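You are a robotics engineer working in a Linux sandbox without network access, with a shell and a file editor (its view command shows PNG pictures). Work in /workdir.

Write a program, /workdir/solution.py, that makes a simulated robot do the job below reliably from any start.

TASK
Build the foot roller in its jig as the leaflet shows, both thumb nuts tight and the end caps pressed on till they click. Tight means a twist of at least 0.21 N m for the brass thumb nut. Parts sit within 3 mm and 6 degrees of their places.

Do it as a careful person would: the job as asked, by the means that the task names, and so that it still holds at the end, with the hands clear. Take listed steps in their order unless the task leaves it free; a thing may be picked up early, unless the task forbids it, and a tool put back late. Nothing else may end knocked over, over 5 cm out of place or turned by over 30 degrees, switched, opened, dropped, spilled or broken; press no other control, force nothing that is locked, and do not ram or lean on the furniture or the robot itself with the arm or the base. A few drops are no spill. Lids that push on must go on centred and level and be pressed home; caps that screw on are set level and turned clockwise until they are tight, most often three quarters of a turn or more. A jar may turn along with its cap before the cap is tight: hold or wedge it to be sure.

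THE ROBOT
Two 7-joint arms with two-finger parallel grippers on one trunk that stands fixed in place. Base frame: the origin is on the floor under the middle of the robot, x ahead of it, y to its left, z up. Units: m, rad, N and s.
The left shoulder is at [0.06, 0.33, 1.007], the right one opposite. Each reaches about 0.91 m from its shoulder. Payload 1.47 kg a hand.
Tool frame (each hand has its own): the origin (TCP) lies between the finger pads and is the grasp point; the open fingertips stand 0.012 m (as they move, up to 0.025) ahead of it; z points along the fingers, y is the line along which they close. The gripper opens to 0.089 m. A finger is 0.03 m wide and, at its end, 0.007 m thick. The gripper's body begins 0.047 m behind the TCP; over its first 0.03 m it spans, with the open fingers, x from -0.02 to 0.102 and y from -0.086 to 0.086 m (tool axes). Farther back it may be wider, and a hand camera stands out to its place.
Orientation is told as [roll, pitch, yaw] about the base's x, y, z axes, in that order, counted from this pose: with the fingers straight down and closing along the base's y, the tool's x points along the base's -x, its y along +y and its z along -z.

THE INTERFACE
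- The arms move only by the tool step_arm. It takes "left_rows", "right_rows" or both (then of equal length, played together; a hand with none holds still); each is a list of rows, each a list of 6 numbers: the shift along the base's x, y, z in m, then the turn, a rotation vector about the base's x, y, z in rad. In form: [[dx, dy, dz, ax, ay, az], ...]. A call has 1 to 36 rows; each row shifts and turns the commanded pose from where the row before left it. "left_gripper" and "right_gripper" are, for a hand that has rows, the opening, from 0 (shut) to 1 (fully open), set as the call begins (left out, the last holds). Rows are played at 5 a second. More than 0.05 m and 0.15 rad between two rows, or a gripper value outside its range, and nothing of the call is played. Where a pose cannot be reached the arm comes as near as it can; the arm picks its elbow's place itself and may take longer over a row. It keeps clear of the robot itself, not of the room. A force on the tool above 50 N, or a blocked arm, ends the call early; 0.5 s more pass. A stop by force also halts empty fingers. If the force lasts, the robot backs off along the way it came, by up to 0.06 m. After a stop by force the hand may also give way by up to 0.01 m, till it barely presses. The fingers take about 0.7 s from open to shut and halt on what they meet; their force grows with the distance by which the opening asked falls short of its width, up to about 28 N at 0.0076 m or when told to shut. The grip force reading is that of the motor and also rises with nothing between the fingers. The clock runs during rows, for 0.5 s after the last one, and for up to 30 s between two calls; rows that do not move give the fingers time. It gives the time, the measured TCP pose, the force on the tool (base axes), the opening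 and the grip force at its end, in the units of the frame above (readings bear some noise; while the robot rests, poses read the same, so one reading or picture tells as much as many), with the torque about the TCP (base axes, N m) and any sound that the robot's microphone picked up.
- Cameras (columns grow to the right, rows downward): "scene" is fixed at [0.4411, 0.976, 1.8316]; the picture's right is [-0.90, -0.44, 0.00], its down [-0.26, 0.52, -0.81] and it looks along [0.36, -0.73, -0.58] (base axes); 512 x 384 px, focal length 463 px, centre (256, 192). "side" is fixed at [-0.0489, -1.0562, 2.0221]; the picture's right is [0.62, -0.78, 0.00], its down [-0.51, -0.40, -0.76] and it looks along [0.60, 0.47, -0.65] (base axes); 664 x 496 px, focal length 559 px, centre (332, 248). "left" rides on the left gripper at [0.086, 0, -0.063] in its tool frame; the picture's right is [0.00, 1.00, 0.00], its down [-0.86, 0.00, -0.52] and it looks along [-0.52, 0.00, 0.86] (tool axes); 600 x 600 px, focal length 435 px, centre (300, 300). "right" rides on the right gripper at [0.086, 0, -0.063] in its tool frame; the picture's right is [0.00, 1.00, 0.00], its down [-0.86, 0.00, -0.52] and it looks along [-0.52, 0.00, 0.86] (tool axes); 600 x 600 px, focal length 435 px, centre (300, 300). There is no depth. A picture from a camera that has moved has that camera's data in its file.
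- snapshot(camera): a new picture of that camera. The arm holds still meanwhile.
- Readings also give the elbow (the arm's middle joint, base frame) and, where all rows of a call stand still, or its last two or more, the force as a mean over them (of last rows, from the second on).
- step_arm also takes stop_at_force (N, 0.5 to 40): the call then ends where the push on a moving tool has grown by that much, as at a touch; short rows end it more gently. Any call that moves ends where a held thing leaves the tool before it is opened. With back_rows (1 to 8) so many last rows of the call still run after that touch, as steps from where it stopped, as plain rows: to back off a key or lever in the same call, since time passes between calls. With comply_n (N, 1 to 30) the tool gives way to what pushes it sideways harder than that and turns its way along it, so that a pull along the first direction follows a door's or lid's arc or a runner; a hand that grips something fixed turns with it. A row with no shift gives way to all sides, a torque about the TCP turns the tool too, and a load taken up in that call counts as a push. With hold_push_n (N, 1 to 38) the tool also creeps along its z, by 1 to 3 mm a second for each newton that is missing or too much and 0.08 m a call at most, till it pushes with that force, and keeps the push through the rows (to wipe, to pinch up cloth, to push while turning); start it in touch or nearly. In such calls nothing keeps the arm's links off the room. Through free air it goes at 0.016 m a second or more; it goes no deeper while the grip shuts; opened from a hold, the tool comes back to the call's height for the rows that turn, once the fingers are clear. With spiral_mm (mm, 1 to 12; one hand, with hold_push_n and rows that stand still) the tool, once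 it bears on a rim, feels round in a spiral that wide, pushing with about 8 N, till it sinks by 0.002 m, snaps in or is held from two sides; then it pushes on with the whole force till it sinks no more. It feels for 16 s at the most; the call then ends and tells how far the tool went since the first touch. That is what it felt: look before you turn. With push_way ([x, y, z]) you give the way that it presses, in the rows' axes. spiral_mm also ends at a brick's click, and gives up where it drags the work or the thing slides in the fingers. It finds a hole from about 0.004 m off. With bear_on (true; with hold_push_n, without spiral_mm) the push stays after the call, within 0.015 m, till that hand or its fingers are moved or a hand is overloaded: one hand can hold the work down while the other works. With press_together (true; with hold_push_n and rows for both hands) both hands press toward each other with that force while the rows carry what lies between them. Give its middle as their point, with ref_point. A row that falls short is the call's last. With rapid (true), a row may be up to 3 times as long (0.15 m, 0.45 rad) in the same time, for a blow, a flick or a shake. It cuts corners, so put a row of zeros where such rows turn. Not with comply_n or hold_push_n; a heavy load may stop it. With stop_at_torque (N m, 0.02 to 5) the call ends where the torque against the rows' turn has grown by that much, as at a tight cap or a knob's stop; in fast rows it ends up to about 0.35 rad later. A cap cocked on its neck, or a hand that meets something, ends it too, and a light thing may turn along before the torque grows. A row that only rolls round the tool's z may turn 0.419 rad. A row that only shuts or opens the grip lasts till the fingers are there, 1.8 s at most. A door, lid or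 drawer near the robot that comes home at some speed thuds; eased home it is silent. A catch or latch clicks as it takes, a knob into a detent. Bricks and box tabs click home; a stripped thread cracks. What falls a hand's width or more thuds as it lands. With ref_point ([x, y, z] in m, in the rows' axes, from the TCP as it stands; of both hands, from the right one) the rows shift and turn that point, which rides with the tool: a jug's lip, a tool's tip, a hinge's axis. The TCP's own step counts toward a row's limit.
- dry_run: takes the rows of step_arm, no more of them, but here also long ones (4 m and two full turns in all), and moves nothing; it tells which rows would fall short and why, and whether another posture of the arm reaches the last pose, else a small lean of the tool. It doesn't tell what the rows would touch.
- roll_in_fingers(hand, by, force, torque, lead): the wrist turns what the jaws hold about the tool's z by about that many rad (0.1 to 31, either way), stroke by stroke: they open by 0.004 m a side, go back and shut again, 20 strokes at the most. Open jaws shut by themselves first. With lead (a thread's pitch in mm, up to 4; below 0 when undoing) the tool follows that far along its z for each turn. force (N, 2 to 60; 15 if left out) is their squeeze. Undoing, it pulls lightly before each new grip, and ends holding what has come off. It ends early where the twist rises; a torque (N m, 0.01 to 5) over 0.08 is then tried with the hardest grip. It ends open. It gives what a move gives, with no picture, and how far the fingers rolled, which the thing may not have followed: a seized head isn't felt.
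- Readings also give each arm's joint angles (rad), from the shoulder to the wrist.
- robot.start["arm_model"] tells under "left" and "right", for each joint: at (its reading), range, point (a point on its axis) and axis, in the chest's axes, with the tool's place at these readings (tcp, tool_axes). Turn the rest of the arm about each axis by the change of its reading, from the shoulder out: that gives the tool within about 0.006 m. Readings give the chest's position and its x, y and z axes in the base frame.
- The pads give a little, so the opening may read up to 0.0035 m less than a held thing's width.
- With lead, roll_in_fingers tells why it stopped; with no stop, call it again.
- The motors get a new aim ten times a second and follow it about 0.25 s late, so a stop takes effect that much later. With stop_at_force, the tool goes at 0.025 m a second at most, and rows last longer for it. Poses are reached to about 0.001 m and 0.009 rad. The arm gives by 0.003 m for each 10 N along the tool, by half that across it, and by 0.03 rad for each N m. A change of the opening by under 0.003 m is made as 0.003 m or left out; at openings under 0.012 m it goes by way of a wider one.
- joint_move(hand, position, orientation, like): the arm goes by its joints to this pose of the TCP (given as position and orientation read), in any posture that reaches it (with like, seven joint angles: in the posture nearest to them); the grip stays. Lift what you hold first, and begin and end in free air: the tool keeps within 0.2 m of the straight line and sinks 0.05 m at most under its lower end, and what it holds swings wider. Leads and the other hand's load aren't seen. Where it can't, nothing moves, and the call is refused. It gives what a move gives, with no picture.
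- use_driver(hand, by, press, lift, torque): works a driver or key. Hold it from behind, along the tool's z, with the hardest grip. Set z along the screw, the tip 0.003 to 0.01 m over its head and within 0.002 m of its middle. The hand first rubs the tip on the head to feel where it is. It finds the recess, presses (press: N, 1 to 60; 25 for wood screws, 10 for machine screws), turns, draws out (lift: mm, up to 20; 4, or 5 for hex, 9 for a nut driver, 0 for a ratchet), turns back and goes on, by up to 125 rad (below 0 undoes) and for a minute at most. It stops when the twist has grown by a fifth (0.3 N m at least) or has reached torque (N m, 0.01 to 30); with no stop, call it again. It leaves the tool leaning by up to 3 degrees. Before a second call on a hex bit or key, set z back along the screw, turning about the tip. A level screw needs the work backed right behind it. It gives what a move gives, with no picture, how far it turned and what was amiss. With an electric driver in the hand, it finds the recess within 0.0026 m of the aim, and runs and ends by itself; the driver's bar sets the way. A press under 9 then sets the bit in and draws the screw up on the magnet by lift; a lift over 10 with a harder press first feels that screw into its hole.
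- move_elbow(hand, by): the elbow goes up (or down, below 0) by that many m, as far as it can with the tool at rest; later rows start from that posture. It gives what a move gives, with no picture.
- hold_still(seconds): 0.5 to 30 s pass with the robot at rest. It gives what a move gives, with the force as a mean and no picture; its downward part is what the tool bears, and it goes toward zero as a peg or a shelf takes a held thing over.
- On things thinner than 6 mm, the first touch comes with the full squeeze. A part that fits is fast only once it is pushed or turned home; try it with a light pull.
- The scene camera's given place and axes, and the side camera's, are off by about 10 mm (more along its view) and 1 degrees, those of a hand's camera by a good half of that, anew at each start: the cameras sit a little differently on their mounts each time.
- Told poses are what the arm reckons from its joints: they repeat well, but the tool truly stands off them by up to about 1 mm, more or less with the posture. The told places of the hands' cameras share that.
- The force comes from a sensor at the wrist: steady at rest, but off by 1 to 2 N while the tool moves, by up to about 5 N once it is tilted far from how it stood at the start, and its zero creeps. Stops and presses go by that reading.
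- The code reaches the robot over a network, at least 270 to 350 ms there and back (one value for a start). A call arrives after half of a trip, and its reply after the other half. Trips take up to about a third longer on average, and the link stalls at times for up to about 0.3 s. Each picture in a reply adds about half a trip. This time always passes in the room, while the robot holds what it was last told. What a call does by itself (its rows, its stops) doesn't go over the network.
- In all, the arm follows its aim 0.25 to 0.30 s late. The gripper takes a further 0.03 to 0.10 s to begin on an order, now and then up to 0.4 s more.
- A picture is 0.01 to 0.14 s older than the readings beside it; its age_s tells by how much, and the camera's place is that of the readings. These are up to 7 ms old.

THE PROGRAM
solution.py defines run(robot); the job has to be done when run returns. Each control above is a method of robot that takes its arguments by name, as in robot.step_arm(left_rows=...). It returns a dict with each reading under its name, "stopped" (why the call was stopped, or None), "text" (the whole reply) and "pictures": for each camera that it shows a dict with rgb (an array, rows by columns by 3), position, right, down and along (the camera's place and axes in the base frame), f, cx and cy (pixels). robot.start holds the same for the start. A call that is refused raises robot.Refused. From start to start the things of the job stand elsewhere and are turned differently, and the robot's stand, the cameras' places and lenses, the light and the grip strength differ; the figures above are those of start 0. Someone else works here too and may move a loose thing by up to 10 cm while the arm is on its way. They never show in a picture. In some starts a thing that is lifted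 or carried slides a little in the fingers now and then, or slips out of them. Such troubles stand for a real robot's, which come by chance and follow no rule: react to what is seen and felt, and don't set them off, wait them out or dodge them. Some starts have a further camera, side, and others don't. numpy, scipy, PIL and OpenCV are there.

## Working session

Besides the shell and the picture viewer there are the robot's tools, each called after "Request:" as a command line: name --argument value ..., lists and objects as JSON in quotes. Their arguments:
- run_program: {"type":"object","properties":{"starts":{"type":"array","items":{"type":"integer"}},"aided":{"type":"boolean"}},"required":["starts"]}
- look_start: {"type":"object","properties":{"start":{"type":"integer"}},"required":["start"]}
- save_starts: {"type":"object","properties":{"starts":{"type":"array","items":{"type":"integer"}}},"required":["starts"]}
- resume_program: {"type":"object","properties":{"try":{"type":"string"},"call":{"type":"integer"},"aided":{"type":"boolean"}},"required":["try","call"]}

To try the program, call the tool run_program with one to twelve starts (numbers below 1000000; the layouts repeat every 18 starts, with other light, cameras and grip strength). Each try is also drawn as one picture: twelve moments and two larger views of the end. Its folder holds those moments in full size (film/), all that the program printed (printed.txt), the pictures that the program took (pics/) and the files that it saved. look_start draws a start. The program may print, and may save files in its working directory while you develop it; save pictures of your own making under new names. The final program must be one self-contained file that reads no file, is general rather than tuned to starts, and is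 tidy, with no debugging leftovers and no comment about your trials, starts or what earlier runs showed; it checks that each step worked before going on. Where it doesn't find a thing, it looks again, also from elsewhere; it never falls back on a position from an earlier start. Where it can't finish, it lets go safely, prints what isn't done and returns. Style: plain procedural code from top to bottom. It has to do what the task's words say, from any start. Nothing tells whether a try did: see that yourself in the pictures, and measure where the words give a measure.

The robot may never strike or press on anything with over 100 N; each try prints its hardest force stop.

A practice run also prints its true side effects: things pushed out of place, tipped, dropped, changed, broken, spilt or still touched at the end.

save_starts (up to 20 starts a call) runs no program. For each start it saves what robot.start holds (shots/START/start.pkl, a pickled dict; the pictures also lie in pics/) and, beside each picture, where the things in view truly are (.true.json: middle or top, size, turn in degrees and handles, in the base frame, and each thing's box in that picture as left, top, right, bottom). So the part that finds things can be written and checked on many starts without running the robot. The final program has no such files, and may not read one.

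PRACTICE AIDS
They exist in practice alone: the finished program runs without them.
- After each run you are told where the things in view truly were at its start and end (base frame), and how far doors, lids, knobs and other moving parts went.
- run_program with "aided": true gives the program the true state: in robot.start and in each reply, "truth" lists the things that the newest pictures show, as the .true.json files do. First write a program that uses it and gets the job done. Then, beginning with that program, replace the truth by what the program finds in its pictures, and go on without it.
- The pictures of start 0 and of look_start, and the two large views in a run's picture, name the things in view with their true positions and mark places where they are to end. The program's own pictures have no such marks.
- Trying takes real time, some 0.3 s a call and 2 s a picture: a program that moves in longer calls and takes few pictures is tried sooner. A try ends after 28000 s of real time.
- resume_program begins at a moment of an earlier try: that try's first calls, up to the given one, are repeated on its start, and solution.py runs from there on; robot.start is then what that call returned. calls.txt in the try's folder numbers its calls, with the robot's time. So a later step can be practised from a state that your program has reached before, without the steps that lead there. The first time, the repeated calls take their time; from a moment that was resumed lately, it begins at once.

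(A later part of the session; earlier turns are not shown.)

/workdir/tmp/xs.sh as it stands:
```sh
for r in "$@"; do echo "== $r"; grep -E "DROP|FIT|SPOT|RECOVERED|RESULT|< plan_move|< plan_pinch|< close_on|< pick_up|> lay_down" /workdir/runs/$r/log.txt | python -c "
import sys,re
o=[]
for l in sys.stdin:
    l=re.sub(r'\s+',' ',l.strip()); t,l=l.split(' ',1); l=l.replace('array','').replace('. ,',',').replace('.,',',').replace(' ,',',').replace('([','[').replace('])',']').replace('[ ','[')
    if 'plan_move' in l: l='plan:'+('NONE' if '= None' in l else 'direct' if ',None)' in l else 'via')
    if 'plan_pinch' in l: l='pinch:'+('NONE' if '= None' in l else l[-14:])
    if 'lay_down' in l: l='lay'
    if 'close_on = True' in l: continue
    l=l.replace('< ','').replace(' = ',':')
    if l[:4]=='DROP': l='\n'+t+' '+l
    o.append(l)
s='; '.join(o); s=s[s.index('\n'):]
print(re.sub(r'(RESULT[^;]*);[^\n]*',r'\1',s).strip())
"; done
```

```bash
cd /workdir && cat src/e_fit.py src/f_plan.py src/g_arm.py
```

```text
# ---------------------------------------------------------------- measuring a part

def outer_points(kind):
    """Points whose hull is the part's outline; z is a round part's axis, +x the bar's squarer end."""
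    if kind != "bar":
        return np.vstack([ring(radius, z) for radius, z in PROFILE[kind]])
    return np.vstack([ring(radius - inset, z) + [end * (0.1075 - radius), side * (0.025 - radius), 0]
                      for end, radius in BAR_CORNERS for side in (1, -1) for inset, z in BAR_EDGE])


def in_sight(view, pixels):
    return map_coordinates(view["material"], pixels.T[::-1], order=0, cval=-1) >= 0


def outline_points(kind, frame, view):
    """Evenly spread points of the part (its own frame) on its outline in the view, with outward normals."""
    points = outer_points(kind)
    pixels = pixels_of(view, apply(frame, points))
    order = cv2.convexHull(pixels.astype(np.float32), returnPoints=False).ravel()
    points, steps = points[np.r_[order, order[0]]], np.diff(pixels[np.r_[order, order[0]]], axis=0)
    travelled = np.r_[0, np.cumsum(np.linalg.norm(steps, axis=1))]
    wanted = np.linspace(0, travelled[-1], 160 if kind == "bar" else 72, endpoint=False)
    spread = np.stack([np.interp(wanted, travelled, column) for column in points.T], 1)
    return spread, unit(steps[np.searchsorted(travelled, wanted, "right") - 1])[:, ::-1] * [1, -1]


def hole_points(kind, frame, view):
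    """Points round the holes that face the camera, with outward normals."""
    facing = unit(view["camera"][:3, 3] - frame[:3, 3]) @ frame[:3, 2]
    if kind not in HOLE or abs(facing) < 0.6:
        return np.zeros((0, 3)), np.zeros((0, 2))
    rim = ring(*HOLE[kind]) * [1, 1, np.sign(facing)]
    rings = np.array([rim + [x, 0, 0] for x in (ROD_OFFSETS if kind == "bar" else [0])])
    pixels = pixels_of(view, apply(frame, rings))
    return rings.reshape(-1, 3), unit(pixels - pixels.mean(1, keepdims=True)).reshape(-1, 2)


def outside_of(kind, view):
    """An image that rises from a part to what is behind it.

    A nut's face may look like wood, but its rim does not; a cap mirrors the table's colour, but stays darker.
    """
    other = 1.0 - made_of(view["material"], *MADE_OF[kind])
    if kind == "nut":
        return cv2.GaussianBlur(other + 0.3 * made_of(view["material"], "ribbed"), (0, 0), 1.0)
    other = cv2.GaussianBlur(other, (0, 0), 2.5)
    return 0.4 * other + 0.8 * view["light"] if kind == "cap" else other


def bore_evidence(kind, frame, view):
    """Above zero if a nut or cap shows a dark bore in its foot, below zero if it shows one in its closed top."""
    facing = unit(view["camera"][:3, 3] - frame[:3, 3]) @ frame[:3, 2]
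    rings = np.array([ring(radius, np.sign(facing) * SIZE[kind][1]) for radius in (0.002, 0.0053)])
    inner, outer = np.median(sample(view["light"], pixels_of(view, apply(frame, rings))), axis=1)
    return -np.sign(facing) * np.clip(outer - inner - 0.1, 0, 0.2) * (abs(facing) > 0.3)


def sheen_evidence(frame, view):
    """Above zero if the light on a cap's side runs in bands along its axis."""
    facing = ring(1, 0) @ frame[:3, :3].T @ unit(view["camera"][:3, 3] - frame[:3, 3]) > 0.6
    if facing.sum() < 7:
        return 0
    side = np.array([ring(SIZE["cap"][0], z)[facing] for z in np.linspace(-0.005, 0.003, 5)])
    light = sample(view["light"], pixels_of(view, apply(frame, side)))
    return light.mean(0).std() - 2 * light.std(0).mean()


def find_edges(kind, frame, view, outside, reach):
    """The part's visible outline and hole points, their normals, the edges near them, and which were found."""
    results = []
    scale = view["focal"] / np.linalg.norm(view["camera"][:3, 3] - frame[:3, 3])
    for features, image, least in ((outline_points, outside, 0.05), (hole_points, view["light"], 0.02)):
        points, normals = features(kind, frame, view)
        pixels = pixels_of(view, apply(frame, points))
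        offsets, rise = steps_along(image, pixels, normals, max(3, round(reach * scale)))
        contrast = sample(view["contrast"], pixels[:, None] + offsets[:, None] * normals[:, None])
        offsets, _ = peaks(offsets, rise * contrast * (1 - 0.5 * (offsets / offsets[-1]) ** 2))
        edges = pixels + offsets[:, None] * normals
        found = (rise.max(1) > least) & in_sight(view, edges + 3 * normals)
        visible = in_sight(view, pixels + 3 * normals)
        results.append([column[visible] for column in (points, normals / scale, edges, found)])
    return [np.concatenate(columns) for columns in zip(*results)]


def measure(kind, guess, views, spread, axes=np.eye(3), reach=0.009):
    """Fits a part's pose to views; spread says how far the guess may be off (3 shifts, 3 turns, in these axes).

    Returns the pose and the share of its visible outline that lies on edges.
    """
    outsides = [outside_of(kind, view) for view in views]

    def moved(change):
        shift, rotation = (change * spread).reshape(2, 3) @ axes.T
        return pose(guess[:3, 3] + shift, turn(rotation) @ guess[:3, :3])

    def gaps(change):
        frame = moved(change)
        return np.concatenate([((pixels_of(view, apply(frame, points)) - edges) * normals).sum(1)[found]
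                               for view, (points, normals, edges, found) in zip(views, seen)])

    change = np.zeros(6)
    for within in (reach, reach, reach / 2, 0.003, 0.003, 0.0025):
        seen = [find_edges(kind, moved(change), view, outside, within) for view, outside in zip(views, outsides)]
        change = robust_step(gaps, change, within / 3)
    change = robust_step(gaps, change, 0.0003)
    visible = sum(len(points) for points, _, _, _ in seen)
    return moved(change), np.exp(-(gaps(change) / 0.0015) ** 2).sum() / max(visible, 30 * len(views))


def measure_rods(view, rods, guess, within):
    """Fits the frame to the shiny tips of these rods and notes its pose. Returns whether they were seen."""
    spread = np.array([0.003, 0.003, 0.0004, 0.005])
    tips = np.array([[[ROD_OFFSETS[rod], 0, TIP_Z[rod]]] for rod in rods])
    rims = np.array([ring(TIP_RADII[rod], 0, 24) for rod in rods])

    def moved(change):
        *shift, yaw = change * spread
        return pose(guess[:3, 3] * [1, 1, 0] + shift, turn(UP * yaw) @ guess[:3, :3])

    def pixels_at(change, size, shifts=0):
        return pixels_of(view, apply(moved(change), tips + size * rims) + shifts)

    shifts = np.mgrid[-within:within:0.0005, -within:within:0.0005, 0:1].reshape(3, -1, 1, 1).transpose(1, 2, 3, 0)
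    starts = [np.array([0, 0, 0, yaw]) for yaw in ([0] if len(rods) == 1 else np.arange(-6, 6.1, 1.5))]
    shine = np.array([np.percentile(sample(view["light"], pixels_at(start, 0.6, shifts))
                                    - sample(view["light"], pixels_at(start, 1.4, shifts)), 25, axis=-1)
                      for start in starts])
    total = np.sqrt(np.maximum(shine, 0)).sum(2)
    start, shift = np.unravel_index(total.argmax(), total.shape)
    bright = shine[start, shift] > 0.04
    if bright.sum() < (len(rods) + 1) // 2:
        return False
    tips, rims = tips[bright], rims[bright]
    change = starts[start] + np.r_[shifts[shift, 0, 0] / spread[:3], 0]
    for reach in (2, 1.5):
        pixels = pixels_at(change, 1).reshape(-1, 2)
        normals = unit(pixels_at(change, 1.2).reshape(-1, 2) - pixels)
        offsets, rise = steps_along(view["light"], pixels, normals, reach)
        edges = pixels + peaks(offsets, -rise)[0][:, None] * normals
        change = robust_step(lambda trial: ((pixels_at(trial, 1).reshape(-1, 2) - edges) * normals).sum(1), change, 2.0)
    state["jig"] = moved(change)
    return True


# ---------------------------------------------------------------- choosing grips

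def shoulder(hand):
    return np.array(state["reading"]["chest position"]) + [0.06, 0.33 * SIDE[hand], 0]


def bearing(hand, places):
    """The heading from the shoulder to a place."""
    apart = places - shoulder(hand)
    return np.arctan2(apart[..., 1], apart[..., 0])


def wrist_spin(hand, tools):
    """How far the camera's side of the hand is turned from facing away from the shoulder."""
    spin = np.arctan2(tools[..., 0, 1], -tools[..., 1, 1]) - bearing(hand, tools[..., :3, 3])
    return (spin + np.pi) % (2 * np.pi) - np.pi


def stretch(hand, tools):
    """Distance from shoulder to wrist joint; that joint sits 0.247 m behind the TCP and 0.076 m aside."""
    apart = shoulder(hand) - tools[..., :3, 3] + 0.247 * tools[..., :3, 2]
    along = (apart * tools[..., :3, 2]).sum(-1)
    return np.hypot(along, np.sqrt((apart ** 2).sum(-1) - along ** 2) - 0.076)


def strain(hand, tools):
    """How awkward poses are for an arm; infinite where it cannot take them or lift out of them."""
    reach = np.maximum(stretch(hand, tools), stretch(hand, pose(0.05 * UP) @ tools))
    spin, tilt = wrist_spin(hand, tools), np.arccos(np.clip(-tools[..., 2, 2], -1, 1))
    wrist = tools[..., :3, 3] - 0.247 * tools[..., :3, 2]
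    possible = ((reach < LONGEST_STRETCH) & (np.abs(spin) + 0.7 * tilt < 2.7)
                & (wrist[..., 0] > 0.25) & (wrist[..., 2] - 0.076 * np.sin(tilt) > 0.855))
    for failed in state[hand]["failed"]:
        possible &= ((np.linalg.norm(tools[..., :2, 3] - failed[:2, 3], axis=-1) > 0.1)
                     | (np.linalg.norm(tools[..., :3, :3] - failed[:3, :3], axis=(-2, -1)) > 0.45))
    return np.where(possible, (np.maximum(reach - 0.58, 0) / 0.04) ** 2 + 0.4 * spin ** 2, np.inf)


def height_maps(without=None, margin=4):
    """How high things stand on the table, widened by a narrow margin (mm) and by a generous one."""
    heights = np.where(state["tray"], TRAY_Z, TABLE_Z).astype(np.float32)
    loose = [apply(frame, outer_points(kind)) for kind, frame in state["loose"] if frame is not without]
    for points in sorted(jig_solids() + loose, key=lambda points: points[:, 2].max()):
        fill(heights, points, points[:, 2].max())
    heights = np.maximum(heights, TABLE_Z + np.minimum(6 * distance_inside(state["leaflet"]), 0.35))
    return cv2.dilate(heights, disc(margin)), cv2.dilate(heights, disc(10))


def hand_points(kind, spare):
    """Points all through the room that the hand takes up as it opens by spare round a part."""
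    (low, high), (wide_low, wide_high) = hand_boxes(2 * SIZE[kind][0]), hand_boxes(2 * SIZE[kind][0] + spare)
    grids = [np.meshgrid(*[np.linspace(a, b, int((b - a) / 0.012) + 2) for a, b in zip(*box)])
             for box in zip(np.minimum(low, wide_low), np.maximum(high, wide_high))]
    half = np.vstack([np.stack(grid, -1).reshape(-1, 3) for grid in grids])
    return np.vstack([half, half * [1, -1, 1]])


def headroom(points, tools, heights):
    """For each pose of the hand, how far these points of it stay above the things on the table."""
    placed = points @ tools[:, :3, :3].transpose(0, 2, 1) + tools[:, None, :3, 3]
    return (placed[..., 2] - heights[cell(placed)]).min(1)


def crowding(kind, tools, heights, spare):
    """A cost for each pose of a hand that opens by spare round a part; infinite where it meets something."""
    touches, is_close = (headroom(hand_points(kind, spare), tools, grid) < 0.0012 for grid in heights)
    return np.where(touches, np.inf, 1.5 * is_close)


def grip(kind, axes, bite, gap=None, along=0.0):
    """A part's pose in the tool frame when gripped with these tool axes.

    Its axis crosses the pads at bite behind the fingertips, and the fingers end at gap above its foot.
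    """
    width = 2 * SIZE[kind][0]
    place = [along, 0, 0] - axes[:, 2] * (fingertip_z(width) - bite)
    if gap is not None:
        pad = corners(*hand_boxes(width))[0]
        place[2] = gap - SIZE[kind][1] - (np.vstack([pad, pad * [1, -1, 1]]) @ axes[2]).min()
    return np.linalg.inv(pose(place, axes))


def grips(kind):
    """All the grips for a kind of part, and a cost for each."""
    if kind == "bar":
        choices = [(grip(kind, turn([roll, 0, 0]) @ lean(heading, tilt), 0.012, 0.0025, along),
                    3 * (tilt - 0.4) ** 2 + 15 * abs(along) + 40 * abs(roll))
                   for heading in (0, np.pi) for tilt in (-0.3, 0, 0.2, 0.4, 0.6, 0.8)
                   for along in (0, 0.046, -0.046) for roll in (0, 0.2, -0.2)]
    else:
        gap, least_bite = (0.01, 0.006) if kind in ROLLERS else (0.0025, 0.004)
        choices = [(grip(kind, lean(0, tilt), bite, gap), 4 * (abs(tilt) - 0.55) ** 2 + 2 * (tilt < 0) + extra)
                   for tilt in (0.4, 0.55, 0.7, 0.85, 0.95, 1.1, 1.22, 1.4, -0.65, -0.85, -1.05)
                   for bite, extra in ((np.clip(0.015 / abs(np.tan(tilt)), least_bite, 0.02), 0), (least_bite, 2))]
        choices.append((grip(kind, lean(0, np.pi / 2), 0.006), 2))
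        if kind in ROLLERS:
            choices.append((grip(kind, turn([np.pi / 2, 0, 0]), 0.008), 2))
        else:
            choices += [(held @ UPSIDE_DOWN, cost) for held, cost in choices]
    return np.array([held for held, _ in choices]), np.array([cost for _, cost in choices])


def alike(kind, frame):
    """The poses in which a part looks and works the same as in this one."""
    if kind == "bar":
        return frame[None]
    x, y, z = frame[:3, 2]
    level = pose(frame[:3, 3], turn(UP * np.arctan2(y, x)) @ turn([0, np.arctan2(np.hypot(x, y), z), 0]))
    return np.array([level @ pose(np.zeros(3), turn(UP * spin) @ turn([flip, 0, 0]))
                     for flip in ((0, np.pi) if kind in ROLLERS else (0,)) for spin in np.arange(24) * np.pi / 12])


def hand_poses(hand, kind, frame, helds, heights, spare):
    """For each grip, the poses of the hand with the part at frame, and their costs."""
    tools = alike(kind, frame)[None] @ np.linalg.inv(helds)[:, None]
    costs = strain(hand, tools)
    for row_tools, row_costs in zip(tools, costs):
        possible = np.isfinite(row_costs)
        row_costs[possible] += crowding(kind, row_tools[possible], heights, spare)
    return tools, costs


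def best_pose(hand, kind, frame, held, heights, spare, near=None):
    """The best pose of the hand with the part at frame, turned little from near if given; None without one."""
    (tools,), (costs,) = hand_poses(hand, kind, frame, held[None], heights, spare)
    if near is not None:
        costs += 20 * np.linalg.norm(tools[:, :3, :3] - near[:3, :3], axis=(1, 2))
    return tools[costs.argmin()] if np.isfinite(costs.min()) else None


def resting(kind, place, axes):
    """The pose of a part that rests with these axes on the table or, if it overlaps one, on a tray or the plate."""
    outline = outer_points(kind) @ axes.T
    footprint = cell(place[:2] + outline[:, :2] * (1 if kind == "bar" else 0.5))
    ground = PLATE_Z if state["plate"][cell(place)] else TRAY_Z if state["tray"][footprint].any() else TABLE_Z
    return pose(np.r_[place[:2], ground - outline[:, 2].min()], axes)


def resting_places(kind, heights):
    """Poses in which a part can be laid down on the free table in front of the jig."""
    headings = [turn(UP * angle) for angle in np.arange(6 if kind in ROLLERS else 12) * np.pi / 6]
    postures = headings if kind == "bar" else [np.eye(3)] + [heading @ turn([0, np.pi / 2, 0]) for heading in headings]
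    places = []
    for axes in postures:
        frames = [resting(kind, state["jig"][:2, 3] + offset, axes) for offset in RESTING_OFFSETS]
        outlines = [cell(apply(frame, outer_points(kind))) for frame in frames]
        places += [frame for frame, at in zip(frames, outlines)
                   if state["table"][at].all() and heights[1][at].max() < TABLE_Z + 0.001][:2]
    return places


def plan_move(kind, frame, goal):
    """The hand and grip to take a part with, and where to lay it down if it takes two grips to the goal."""
    helds, ease = grips(kind)
    heights = height_maps(frame)

    def costs_at(place, spare):
        return np.array([hand_poses(hand, kind, place, helds, heights, spare)[1].min(1) for hand in SIDE])

    start, end = costs_at(frame, PICK_SPARE) + ease, costs_at(goal, PLACE_SPARE)
    askew, camera_below, from_below = np.abs(helds[:, 1, 2]) > 0.1, helds[:, 0, 2] < -0.35, helds[:, 2, 2] > -0.1
    end[:, askew | camera_below | from_below] = np.inf
    options = [(start + end, None)]
    if (start + end).min() > 8 and start.min() < np.inf:
        for place in resting_places(kind, heights):
            between = costs_at(place, PICK_SPARE)
            onward = (between + ease + end).min() + 4
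            options.append((start + between + onward, place))
            if kind in ("nut", "cap") and onward < np.inf:
                above = shifted(place, 0.012 * UP)
                options.append((start + costs_at(above, PLACE_SPARE) + onward + 5, above))
    costs, place = min(options, key=lambda option: option[0].min())
    hand, choice = np.unravel_index(costs.argmin(), costs.shape)
    return (list(SIDE)[hand], helds[choice], place) if np.isfinite(costs.min()) else None


def plan_pinch(kind, frame, margin):
    """A hand, its pose and its spare opening to catch a part that is hemmed in, by any side. None without one.

    The pose lies 3 mm farther ahead than the map allows: there is that much room under the side bar's edge.
    """
    upright, heights = resting(kind, frame[:3, 3], np.eye(3)), height_maps(frame, margin)
    options = []
    for bite, gap, spare, hand in product(np.arange(-4, 7, 2) / 1000, (0.0025, 0.007), (PICK_SPARE, 0.01), SIDE):
        helds = np.array([grip(kind, lean(0, tilt), bite, gap) for tilt in (0.55, 0.75, 0.93)])
        tools, costs = hand_poses(hand, kind, upright, helds, heights, spare)
        cost = costs.min() + 1000 * (gap - bite) - 300 * spare
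        options.append((cost, hand, tools.reshape(-1, 4, 4)[costs.argmin()], spare))
    cost, hand, target, spare = min(options, key=lambda option: option[0])
    return (hand, shifted(target, 0.003 * np.cross(UP, target[:3, 1])), spare) if np.isfinite(cost) else None


# ---------------------------------------------------------------- moving the arms

def read(hand, name):
    return np.array(state["reading"][f"{hand}_{name}"])


def tool(hand):
    """The hand's measured pose."""
    return pose(read(hand, "position"), Rotation.from_euler("xyz", read(hand, "orientation")).as_matrix() @ TOOL_DOWN)


def aim(hand):
    """The hand's commanded pose."""
    return state[hand]["aim"]


def note(hand, reply, target):
    """Keeps the readings of a move and where the hand is aimed now. Returns whether the move ended early."""
    state["reading"].update(reply)
    state["clicks"] += "heard: snap" in reply["text"]
    state[hand]["aim"] = tool(hand) if reply["stopped"] or "out of reach" in reply["text"] else target
    return bool(reply["stopped"])


def take_picture(hand):
    return state["robot"].snapshot(camera=hand)["pictures"][hand]


def look(hand):
    return make_view(hand, take_picture(hand), read(hand, "width"))


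def rows_along(path):
    return [[*(end[:3, 3] - start[:3, 3]).tolist(), *rotation_between(start, end).tolist()]
            for start, end in zip(path, path[1:])]


def follow(hand, path, **options):
    """Moves through poses that lie close together. Returns whether it was stopped."""
    for first in range(0, len(path), 36):
        part = path[first:first + 36]
        if note(hand, state["robot"].step_arm(**{f"{hand}_rows": rows_along([aim(hand)] + part)}, **options), part[-1]):
            return True
    return False


def line(start, end, stride=0.025):
    """Poses that lead from one to another in even steps."""
    shift, rotation = end[:3, 3] - start[:3, 3], rotation_between(start, end)
    count = int(max(np.linalg.norm(shift) / stride, np.linalg.norm(rotation) / 0.12)) + 1
    return [pose(start[:3, 3] + share * shift, turn(share * rotation) @ start[:3, :3])
            for share in np.arange(1, count + 1) / count]


def lines(start, stations, stride=0.025):
    return [frame for one, other in zip([start] + stations, stations) for frame in line(one, other, stride)]


def glide(hand, *stations):
    """Moves in straight lines through some poses and comes to rest. Returns whether it got to the last."""
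    follow(hand, lines(aim(hand), [*stations, stations[-1]]))
    return is_at(hand, stations[-1])


def lower(hand, z, stride, force):
    """Goes straight down to a height or till it meets something."""
    start = aim(hand)
    if follow(hand, line(start, at_height(start, z), stride), stop_at_force=force):
        state[hand]["aim"] = at_height(start, tool(hand)[2, 3])


def set_opening(hand, width):
    follow(hand, [aim(hand)], **{f"{hand}_gripper": width / FULL_OPENING})


def holds(hand):
    """Whether the fingers squeeze something."""
    return read(hand, "width") > 0.008 and read(hand, "gripper_force") > 10


def spans(hand, kind):
    """Whether the fingers are as far apart as a part is wide."""
    return abs(read(hand, "width") - 2 * SIZE[kind][0]) < 0.004


def is_at(hand, target, within=0.005):
    return (np.linalg.norm(tool(hand)[:3, 3] - target[:3, 3]) < within
            and np.linalg.norm(rotation_between(tool(hand), target)) < 10 * within)


def raised(frame, z):
    """A pose of the hand, lifted if need be so that its lowest point is at that height."""
    half = corners(*hand_boxes(0.04)).reshape(-1, 3)
    return shifted(frame, UP * max(z - apply(frame, np.vstack([half, half * [1, -1, 1]]))[:, 2].min(), 0))


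def within_reach(hand, frame):
    """A pose, drawn toward the shoulder if it is too far out."""
    inward = unit((shoulder(hand) - frame[:3, 3]) * [1, 1, 0])
    for _ in range(100):
        if stretch(hand, frame) <= LONGEST_STRETCH:
            break
        frame = shifted(frame, 0.003 * inward)
    return frame


def go_upright(hand, target):
    """Moves up or down, as straight as the reach allows."""
    if not is_at(hand, target):
        follow(hand, [within_reach(hand, frame) for frame in line(aim(hand), target) + [target]])


def move_by_joints(hand, target):
    """Swings the arm to a pose, into its easiest posture there. Returns whether it got there."""
    side = SIDE[hand]
    posture = [float(-side * bearing(hand, target[:3, 3])), 0.3, 0, 1.3, 0, 0.8, float(side * wrist_spin(hand, target))]
    position = target[:3, 3].tolist()
    orientation = Rotation.from_matrix(target[:3, :3] @ TOOL_DOWN).as_euler("xyz").tolist()
    try:
        reply = state["robot"].joint_move(hand=hand, position=position, orientation=orientation, like=posture)
    except state["robot"].Refused:
        return False
    note(hand, reply, target)
    return is_at(hand, target)


def is_in_reach(hand, stations):
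    """Whether the arm, from its present posture, can follow straight lines through these poses."""
    rows = rows_along([aim(hand)] + stations)
    return len(rows) <= 36 and "every row is in reach" in state["robot"].dry_run(**{f"{hand}_rows": rows})["text"]


def fly(hand, target):
    """Takes a hand over all that is on the table to a pose. Returns whether it got there."""
    go_upright(hand, raised(aim(hand), CLEAR_Z))
    above = within_reach(hand, raised(target, CLEAR_Z))
    high_up = pose([0.6, 0.33 * SIDE[hand], 1.15], lean(0, 0.9))
    if (move_by_joints(hand, above) or is_in_reach(hand, [above]) and glide(hand, above)
            or move_by_joints(hand, high_up) and move_by_joints(hand, above)):
        go_upright(hand, target)
    arrived = is_at(hand, within_reach(hand, target))
    if not arrived:
        state[hand]["failed"].append(target)
    return arrived


def park(hand):
    """Takes a hand out to its side, unless it is there and clear of the table."""
    x, y, z = tool(hand)[:3, 3]
    if x > 0.46 or SIDE[hand] * y < 0.48 or z < 1.05:
        fly(hand, pose([0.42, 0.56 * SIDE[hand], 1.1], lean(0, CAMERA_PITCH)))


def travel(hand, target):
    """Like fly, with the other hand out of the way."""
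    park("left" if hand == "right" else "right")
    return fly(hand, target)


def carry(hand, kind, target, onward):
    """Takes the held part to a pose, no higher than the things on the way demand. Returns success.

    Where the arm could not follow that way and go on through the onward poses, it goes by its joints.
    """
    start = aim(hand)
    route = np.array([start] + line(start, at_height(target, start[2, 3]), 0.02))
    part = np.vstack([outer_points(kind) * [share, 1, 1] for share in np.linspace(0, 1, 7)])
    points = np.vstack([hand_points(kind, 0), apply(state["held"], part)])
    levels = maximum_filter1d(start[2, 3] + 0.02 - headroom(points, route, height_maps()[1]), 7)
    levels[-1] = max(levels[-1], target[2, 3])
    levels = np.minimum(np.maximum.accumulate(levels), np.maximum.accumulate(levels[::-1])[::-1])
    stations = [within_reach(hand, frame) for frame in [*map(at_height, route, levels), target]]
    if route[:, 2, 2].max() < -0.6 and is_in_reach(hand, stations[:-2:2] + stations[-2:] + onward):
        glide(hand, *stations)
    return holds(hand) and (is_at(hand, stations[-1]) or travel(hand, target)) and holds(hand)
```

```bash
cd /workdir && bash tmp/xs.sh 026_start{1,2,4,5,7} | cut -c1-900; cat src/z_dev.py; cat tmp/rec.py
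```

```text
== 026_start1
78.6 DROP cap [0.021 0.046] 0.00; plan:direct; FIT cap [14, 15] fit 0 1.00 true (0, [-0, 1, 0.], [0.02, 0.117, 0.747]); plan:direct; pick_up:True; RECOVERED? cap True (0, [0, 0.4, 0.9]); lay; RESULT cap True 0 60 s
183.9 DROP nut [-0.052 0.048] 0.22; plan:direct; FIT nut [26, 27] fit 180 1.18 true (180, [-0, 1, 1.], [-0.03, 0.094, 0.75 ]); plan:via; pick_up:True; lay; plan:direct; FIT nut [30, 31] fit 180 1.18 true (180, [-0, -1, 1.], [-0.04, 0.15, 0.75]); plan:via; pick_up:True; lay; plan:direct; FIT nut [34, 35] fit 180 1.18 true (180, [-1, 2, 1.], [-0.041, 0.151, 0.75 ]); plan:via; pick_up:True; lay; plan:direct; FIT nut [38, 39] fit 180 1.19 true (180, [-0, 1, 1.], [-0.034, 0.145, 0.75 ]); plan:via; pick_up:True; lay; plan:direct; FIT nut [42, 43] fit 180 1.19 true (180, [-1, -0, 1.], [-0.035, 0.147, 0.75 ]); plan:via; pick_up:True; lay; plan:direct; FIT nut [46, 47] fit 180 1.18 true (180, [-0, 1, 1.], [-0.038, 0.145, 0.75 ]); plan:via; pick_up:True; lay; RESULT nut False 5 318 s
549.1 DROP cap [0.032 0.045] 0.00; plan:direct; FIT cap [57, 58] fit 90 1.13 true (90, [0, 1, -0.], [0.018, 0.117, 0.75 ]); plan:via; pick_up:True; lay; plan:via; FIT cap [60, 61] fit 90 1.21 true (90, [1, -3, -0.], [0.05, 0.133, 0.75 ]); plan:via; pick_up:True; lay; plan:direct; FIT cap [63, 64] fit 90 1.06 true (90, [-0, 2, -0.], [0.042, 0.122, 0.75 ]); plan:direct; pick_up:True; RECOVERED? cap True (0, [0.9, 0.1, -2.9]); lay; RESULT cap True 2 180 s
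== 026_start2
80.9 DROP cap [-0.076 0.057] 0.40; plan:direct; FIT cap [14, 15] fit 0 1.00 true (0, [-0, 0, -0.], [-0.039, 0.134, 0.748]); plan:direct; pick_up:True; RECOVERED? cap True (0, [0.5, 0.2, 0.9]); lay; RESULT cap True 0 58 s
186.7 DROP nut [0.008 0.047] 0.00; RESULT nut False 0 28 s
345.0 DROP nut [0.039 0.045] 0.40; plan:direct; FIT nut [44, 45] fit 90 0.85 true (90, [1, 0, 1.], [0.047, 0.071, 0.753]); plan:direct; pick_up:True; RECOVERED? nut True (0, [-0.7, 0.4, -1. ]); lay; RESULT nut True 0 70 s
== 026_start4
83.1 DROP cap [0.005 0.047] 0.00; plan:direct; FIT cap [14, 15] fit 0 1.00 true (0, [-0, -0, -0.], [0.01, 0.114, 0.748]); plan:direct; pick_up:True; RECOVERED? cap True (0, [0.3, -0.4, 0.8]); lay; RESULT cap True 0 61 s
190.7 DROP nut [0.021 0.045] 0.00; RESULT nut False 0 25 s
285.2 DROP cap [-0.039 0.045] 0.00; SPOT 41 true (90, False, [-0.038, 0.06, 0.75 ]); RESULT cap False 0 40 s
368.7 DROP nut [0.002 0.045] 0.09; RESULT nut False 0 27 s
== 026_start5
136.8 DROP cap [-0.097 0.058] 0.87; plan:direct; FIT cap [26, 27] fit 90 1.14 true (90, [0, -0, -0.], [-0.08, 0.109, 0.749]); plan:via; pick_up:True; lay; plan:direct; FIT cap [29, 30] fit 90 1.18 true (90, [0, 0, -0.], [0.001, 0.164, 0.749]); plan:direct; pick_up:True; RECOVERED? cap True (1, [-0.1, 0, -0.2]); lay; RESULT cap True 1 119 s
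311.0 DROP nut [0.116 0.049] 0.00; plan:direct; FIT nut [40, 41] fit 180 1.18 true (180, [1, -1, 1.], [0.09, 0.091, 0.749]); plan:via; pick_up:True; lay; plan:direct; FIT nut [44, 45] fit 90 0.88 true (90, [0, -1, 1.], [0.06, 0.122, 0.753]); plan:direct; pick_up:True; RECOVERED? nut True (1, [-0.4, 0.3, -0.9]); lay; RESULT nut True 1 136 s
== 026_start7
101.1 DROP cap [-0.074 0.055] 0.40; plan:direct; FIT cap [16, 17] fit 90 1.18 true (87, [-2, 0, -0.], [-0.08, 0.087, 0.749]); plan:via; pick_up:True; lay; plan:direct; FIT cap [19, 20] fit 90 1.12 true (87, [-1, -1, -0.], [-0, 0.164, 0.749]); plan:direct; pick_up:True; RECOVERED? cap True (3, [1.4, 1, -1.6]); lay; RESULT cap True 1 128 s
279.8 DROP nut [-0.06 0.047] 0.40; plan:direct; FIT nut [30, 31] fit 90 0.90 true (90, [-1, 0, 1.], [-0.072, 0.066, 0.755]); plan:NONE; plan:NONE; FIT nut [32, 33] fit 90 0.91 true (90, [-1, -1, 1.], [-0.072, 0.066, 0.755]); plan:NONE; pinch:0.016) cpu 0.7; lay; plan:NONE; FIT nut [34, 35] fit 90 0.86 true (90, [-1, 2, 1.], [0.064, 0.123, 0.755]); plan:direct; pick_up:True; RECOVERED? nut True (0, [-0.5, 0.1, -1.2]); lay; RESULT nut True 2 144 s


# ================================================================ dev logging
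import time as _time, pickle as _pickle, traceback as _tb
np.set_printoptions(precision=4, suppress=True, linewidth=250)
_LOG = open("log.txt", "w", buffering=1)
_D = {"depth": 0, "truth": None, "npic": 0, "rec": []}
def _f(x):
    if isinstance(x, np.ndarray) and x.shape == (4, 4):
        return "P(%.4f %.4f %.4f|z %.2f %.2f %.2f|x %.2f %.2f %.2f)" % (*x[:3, 3], *x[:3, 2], *x[:3, 0])
    if isinstance(x, dict): return "{v%s}" % x.get("n", "")
    if isinstance(x, (list, tuple)): return "(" + ",".join(_f(y) for y in x[:4]) + ")"
    if isinstance(x, np.ndarray): return str(x) if x.size < 8 else "arr"
    if isinstance(x, float): return "%.4g" % x
    return str(x)
def _log(*a): print("%6.1f" % state["reading"]["time_s"], "  " * _D["depth"] + " ".join(map(str, a)), file=_LOG)
def _wrap(name, enter=True):
    f = globals()[name]
    def g(*a, **k):
        if enter: _log(">", name, *map(_f, a))
        _D["depth"] += 1; t = _time.process_time()
        try: r = f(*a, **k)
        finally: _D["depth"] -= 1
        _log("<", name, *([] if enter else map(_f, a[:2])), "=", _f(r), *([_f(state["jig"]), "%.4f" % np.arctan2(state["jig"][1, 0], state["jig"][0, 0])] if name == "measure_rods" and "jig" in state else []), *([] if enter else ["cpu %.1f" % (_time.process_time() - t)]))
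        return r
    globals()[name] = g
for _n in "first_survey examine is_in_place pick_up lay_down inspect feel_down put_on bring build_in tighten final_twist press_cap move_into_open close_on".split(): _wrap(_n)
for _n in "find_cap_on_plate measure_rods plan_pinch plan_move fit_loose_part fly carry".split(): _wrap(_n, False)
_cal0 = calibrate
def calibrate(p):
    r = _cal0(p); _log("calibrate", (r[0][:3, 3] - CAMERA_AT) * 1000, r[1], r[2]); return r
_m0 = measure
def measure(kind, guess, views, spread, axes=np.eye(3), reach=0.009):
    r = _m0(kind, guess, views, spread, axes, reach)
    d = (r[0][:3, 3] - guess[:3, 3]) @ axes * 1000
    if len(views) == 1: _log("measure", kind, "v%s" % views[0]["n"], "d", d.round(2), "rot", (rotation_between(guess, r[0]) @ axes).round(3), "score %.2f" % r[1], _f(r[0]))
    _D["rec"].append(("measure", kind, guess, [v["n"] for v in views], spread, axes, reach, r)); return r
_mr0 = measure_rods
def measure_rods(view, rods, j, within):
    r = _mr0(view, rods, j, within); _D["rec"].append(("rods", view["n"], list(rods), within, j, state["jig"], r)); return r
_tp0 = take_picture
def take_picture(hand):
    p = _tp0(hand); p["n"] = _D["npic"]; _D["npic"] += 1
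    cv2.imwrite("p%03d.png" % p["n"], p["rgb"])
    _D["rec"].append(("pic", p["n"], hand, dict(p, rgb=None), float(read(hand, "width")), tool(hand), state.get("jig"), list(state["built"]), list(state["loose"]), _D["truth"]))
    if _D["truth"] and 0.01 < read(hand, "width") and read(hand, "gripper_force") > 10:
        t = min(_D["truth"], key=lambda t: np.linalg.norm(t["centre"] - tool(hand)[:3, 3]))
        _log("TRUE", t["name"], t["centre"], "tilt", t["tilt"], "in tool", apply(np.linalg.inv(tool(hand)), np.array(t["centre"])))
    return p
class _Robot:
    def __init__(s, r): s.r = r
    def __getattr__(s, n):
        f = getattr(s.r, n)
        if n in ("start", "Refused"): return f
        def g(**a):
            try: r = f(**a)
            except Exception as e:
                _log("!! REFUSED", n, e); raise
            if n == "snapshot": _D["truth"] = r.get("truth")
            if n == "dry_run" and "every row" not in r["text"]: _log("!! dry_run", r["text"][:300].replace("\n", " / "))
            _D["call"] = (n, a); _D["ncall"] = _D.get("ncall", 0) + 1
            return r
        return g
_s0 = search
def search(kind, wanted):
    n = len(loose_parts(kind)); r = _s0(kind, wanted)
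    if n < wanted: _log("< search", kind, wanted, "=", r, [_f(f)[:22] for f in loose_parts(kind)], "TRUE", [(t["name"][:4], t["centre"], t["tilt"]) for t in _D["truth"] or [] if kind in t["name"]])
    return r
_mv0 = make_view
def make_view(hand, picture, opening):
    return dict(_mv0(hand, picture, opening), n=picture["n"])
_n0 = note
def note(h, reply, target):
    r = _n0(h, reply, target); name, a = _D["call"]; s = state["reading"]
    KN = ('mean force', 'position', 'orientation', 'force', 'wrist_torque', 'width', 'gripper_force', 'joint angles', 'elbow')
    extra = [l for l in s['text'].split('\n') if not l.startswith(tuple(x + '_' + b + ':' for x in ('left', 'right') for b in KN) + ('chest', 'head pan', 'time_s', 'left joints', 'right joints', 'stopped'))]
    _log(". #%d %s" % (_D["ncall"], h[0]), name[:5], len(a.get(h + "_rows", [])), "g%.4f" % (a[h + "_gripper"] * .089) if h + "_gripper" in a else "", "%.4f %.4f %.4f" % tuple(tool(h)[:3, 3]), "e(%.1f %.1f %.1f)" % tuple(1000 * (tool(h) - target)[:3, 3]), "F", s[h + "_force"], "Tz", s[h + "_wrist_torque"][2], "w", s[h + "_width"], s[h + "_gripper_force"],
         *([np.round(s[h + "_joint angles"], 1)] if name == "joint_move" or len(a.get(h + "_rows", [])) > 14 else []), "STOP " + reply["stopped"].split(";")[0][8:].replace("the force on the tool changed by as much as was asked", "force") if r else "", *["|| " + e for e in extra if e])
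    return r
_run0 = run
def run(robot):
    try: _run0(_Robot(robot))
    except Exception: print(_tb.format_exc()[-900:])
    print("t=%.0f pics=%d" % (state["reading"]["time_s"], _D["npic"]))
    _pickle.dump((_D["rec"], {k: v for k, v in state.items() if k in ("left", "right", "table", "tray", "plate", "leaflet")}), open("rec.pkl", "wb"))
from dev import *
import glob
def load_rec(run):
    state['reading']={'chest position':[0,0,1.0067]}
    R,st=pickle.load(open(f'/workdir/runs/{run}/rec.pkl','rb')); state.update(st)
    import re
    for h,l in zip(('right','left'),[l for l in open(f'/workdir/runs/{run}/log.txt') if ' calibrate ' in l][:2]):
        state[h]['lookup']=material_lookup(np.array(re.findall(r'\[([^]]*)\]',l)[1].split(),float))
    P={r[1]:r for r in R if r[0]=='pic'}
    for h in SIDE:
        if 'offset' in state[h] and 'tool from camera' not in st[h]:
            c=[p for p in P.values() if p[2]==h][-1][5][:3,:3].T@state[h]['offset']
            state[h]['tool from camera']=np.linalg.inv(pose(CAMERA_AT+c,CAMERA_AXES))
    state['jig']=P[max(P)][6] if P[max(P)][6] is not None else np.eye(4); state['built']=[]; state['plate']=np.zeros(MAP_SHAPE,np.uint8); fill(state['plate'],jig_solids()[0],1)
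    return R,P,run
def shot(D,n):
    r=D[1][n]; p=dict(r[3])
    p['rgb']=cv2.imdecode(p['rgb'],1) if p.get('rgb') is not None else cv2.imread(f'/workdir/runs/{D[2]}/p{n:03d}.png')
    return dict(pic=p,view=make_view(r[2],p,r[4]),hand=r[2],tool=r[5],jig=r[6],built=r[7],loose=r[8],width=r[4],truth=r[9])
def runs(*pre): return [p.split('/')[-2] for q in pre for p in sorted(glob.glob(f'/workdir/runs/{q}_*/rec.pkl'))]
COL=np.array([(0,160,0),(255,255,255),(0,0,0),(255,200,120),(120,60,0),(0,255,200),(255,255,0),(90,90,255)],np.uint8)
def crop(s,kind,frames,size=160,mat=True,half=None):
    v=s['view']; c=project(v['camera'],v['focal'],frames[0][:3,3]); h=half or int(2.2*max(SIZE[kind][0],.11 if kind=='bar' else 0)*435/np.linalg.norm(v['camera'][:3,3]-frames[0][:3,3]))//(2 if kind=='bar' else 1)
    k=size/(2*h); M=np.array([[k,0,-k*(c[0]-h)],[0,k,-k*(c[1]-h)]]); out=[]
    for im in [s['pic']['rgb']]+([COL[v['material']]] if mat else []):
        o=cv2.warpAffine(im,M,(size,size))
        for F,col in zip(frames,[(255,0,0),(0,0,255),(255,0,255)]):
            px=project(v['camera'],v['focal'],apply(F,outer_points(kind)))@M[:,:2].T+M[:,2]
            if im is not s['pic']['rgb'] or not mat: cv2.polylines(o,[(cv2.convexHull(px.astype(np.float32))*16).astype(np.int32)],True,col,1,cv2.LINE_AA,4)
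        out.append(o)
    return np.vstack(out)
def sheet(ims,n,name='a'):
    ims=ims+[np.zeros_like(ims[0])]*(-len(ims)%n)
    cv2.imwrite(f'/workdir/tmp/{name}.png',np.vstack([np.hstack(ims[i:i+n]) for i in range(0,len(ims),n)])[...,::-1])
def true_near(s,kind,p):
    T=[t for t in s['truth'] or [] if {'nut':'nut','cap':'cap','bar':'bar'}.get(kind,kind) in t['name']]
    t=min(T,key=lambda t:np.linalg.norm(t['centre']-p),default=None)
    return t if t is not None and np.linalg.norm(t['centre']-p)<.03 else None
```

```bash
cd /workdir; grep -n -A40 "DROP nut" runs/026_start1/log.txt | grep -v measure | cut -c1-220 | sed -n 1,10p; grep -E "lay_down|plan_move" runs/026_start1/log.txt | cut -c1-250 | sed -n 7,20p
```

```text
305: 183.9 DROP nut [-0.052  0.048] 0.22
306- 185.1 . #92 r step_ 1 g0.0440 0.6560 -0.2495 0.7960 e(-0.0 -0.7 -0.7) F [-0.5, 0.2, -0.2] Tz -0.01 w 0.0439 0.0 
307- 186.6 . #93 r step_ 3  0.6560 -0.2498 0.8257 e(-0.0 -1.0 -1.0) F [0.1, -0.1, -0.1] Tz 0.03 w 0.0439 0.1 
308- 188.0 . #94 r step_ 1 g0.0890 0.6562 -0.2498 0.8257 e(0.2 -1.0 -1.0) F [-0.1, 0.2, -0.3] Tz -0.01 w 0.0888 0.1 
309- 190.6   . #95 r step_ 8  0.6562 -0.2485 0.9970 e(0.2 0.3 -0.3) F [-0.4, 0.1, -0.5] Tz 0.01 w 0.0888 0.0 
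310- 194.8   . #96 r joint 0  0.5698 -0.5503 1.0796 e(-0.2 -0.3 -0.4) F [0.0, -0.2, -0.1] Tz 0.02 w 0.0888 0.1 [-0.5 -0.1  0.1  2.   0.4  0.8 -0.7] 
311- 194.8 < fly right P(0.5700 -0.5500 1.0800|z 0.52 0.00 -0.86|x 0.86 -0.00 0.52) = True cpu 0.0
312- 197.0   . #98 r joint 0  0.5698 -0.3501 1.0796 e(-0.2 -0.1 -0.4) F [0.0, -0.2, -1.0] Tz 0.03 w 0.0888 0.0 [-0.7 -0.3  0.6  2.2  0.3  0.7 -0.3] 
313- 197.0 < fly right P(0.5700 -0.3500 1.0800|z 0.52 0.00 -0.86|x 0.86 -0.00 0.52) = True cpu 0.0
314- 199.9   . #100 r joint 0  0.5705 -0.1499 1.0795 e(0.5 0.1 -0.5) F [-0.2, -0.6, 0.0] Tz 0.07 w 0.0888 0.0 [ 0.5 -0.2 -0.1  2.1 -0.3  0.7  0.6] 
 141.3   < plan_move nut P(0.6080 -0.3975 0.7585|z 0.00 0.00 1.00|x 0.00 1.00 0.00) = (right,P(-0.0094 0.0000 0.0201|z 0.52 -0.00 -0.85|x 0.85 -0.00 0.52),None) cpu 0.3
 157.9 < plan_move nut P(0.6079 -0.3978 0.7585|z 0.00 -0.00 1.00|x 1.00 0.00 -0.00) = (right,P(-0.0052 0.0000 0.0254|z 0.75 -0.00 -0.66|x 0.66 -0.00 0.75),None) cpu 0.3
 199.9     < plan_move nut P(0.6285 -0.2175 0.7585|z 0.00 0.00 1.00|x -1.00 0.00 0.00) = (right,P(-0.0105 0.0000 0.0195|z 0.64 -0.00 -0.76|x 0.76 -0.00 0.64),None) cpu 0.3
 214.9   < plan_move nut P(0.6289 -0.2187 0.7495|z -0.00 0.00 -1.00|x 1.00 0.00 -0.00) = (right,P(0.0111 -0.0000 0.0198|z 0.61 -0.00 0.80|x 0.80 -0.00 -0.61),P(0.5600 -0.1979 0.7657|z 0.50 -0.87 0.00|x 0.00 -0.00 -1.00)) cpu 4.5
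 237.2   > lay_down right nut P(0.5600 -0.1979 0.7657|z 0.50 -0.87 0.00|x 0.00 -0.00 -1.00)
 253.7   < lay_down = None
 253.7     < plan_move nut P(0.5594 -0.1980 0.7615|z 0.50 -0.86 -0.00|x 0.00 0.00 1.00) = (right,P(-0.0088 0.0000 0.0217|z 0.89 -0.00 -0.45|x 0.45 -0.00 0.89),None) cpu 0.3
 271.3   < plan_move nut P(0.5718 -0.2271 0.7495|z 0.00 0.00 -1.00|x 1.00 0.00 0.00) = (right,P(0.0111 -0.0000 0.0198|z 0.61 -0.00 0.80|x 0.80 -0.00 -0.61),P(0.5600 -0.1979 0.7657|z 0.50 -0.87 0.00|x 0.00 -0.00 -1.00)) cpu 4.5
 292.5   > lay_down right nut P(0.5600 -0.1979 0.7657|z 0.50 -0.87 0.00|x 0.00 -0.00 -1.00)
 304.4   < lay_down = None
 304.4     < plan_move nut P(0.5601 -0.1976 0.7603|z 0.50 -0.87 0.00|x -0.00 -0.00 1.00) = (right,P(-0.0088 0.0000 0.0217|z 0.89 -0.00 -0.45|x 0.45 -0.00 0.89),None) cpu 0.3
 320.8   < plan_move nut P(0.5704 -0.2253 0.7495|z 0.00 0.00 -1.00|x 1.00 0.00 0.00) = (right,P(0.0111 -0.0000 0.0198|z 0.61 -0.00 0.80|x 0.80 -0.00 -0.61),P(0.5600 -0.1979 0.7657|z 0.50 -0.87 0.00|x 0.00 -0.00 -1.00)) cpu 4.6
 342.6   > lay_down right nut P(0.5600 -0.1979 0.7657|z 0.50 -0.87 0.00|x 0.00 -0.00 -1.00)
 354.9   < lay_down = None
```

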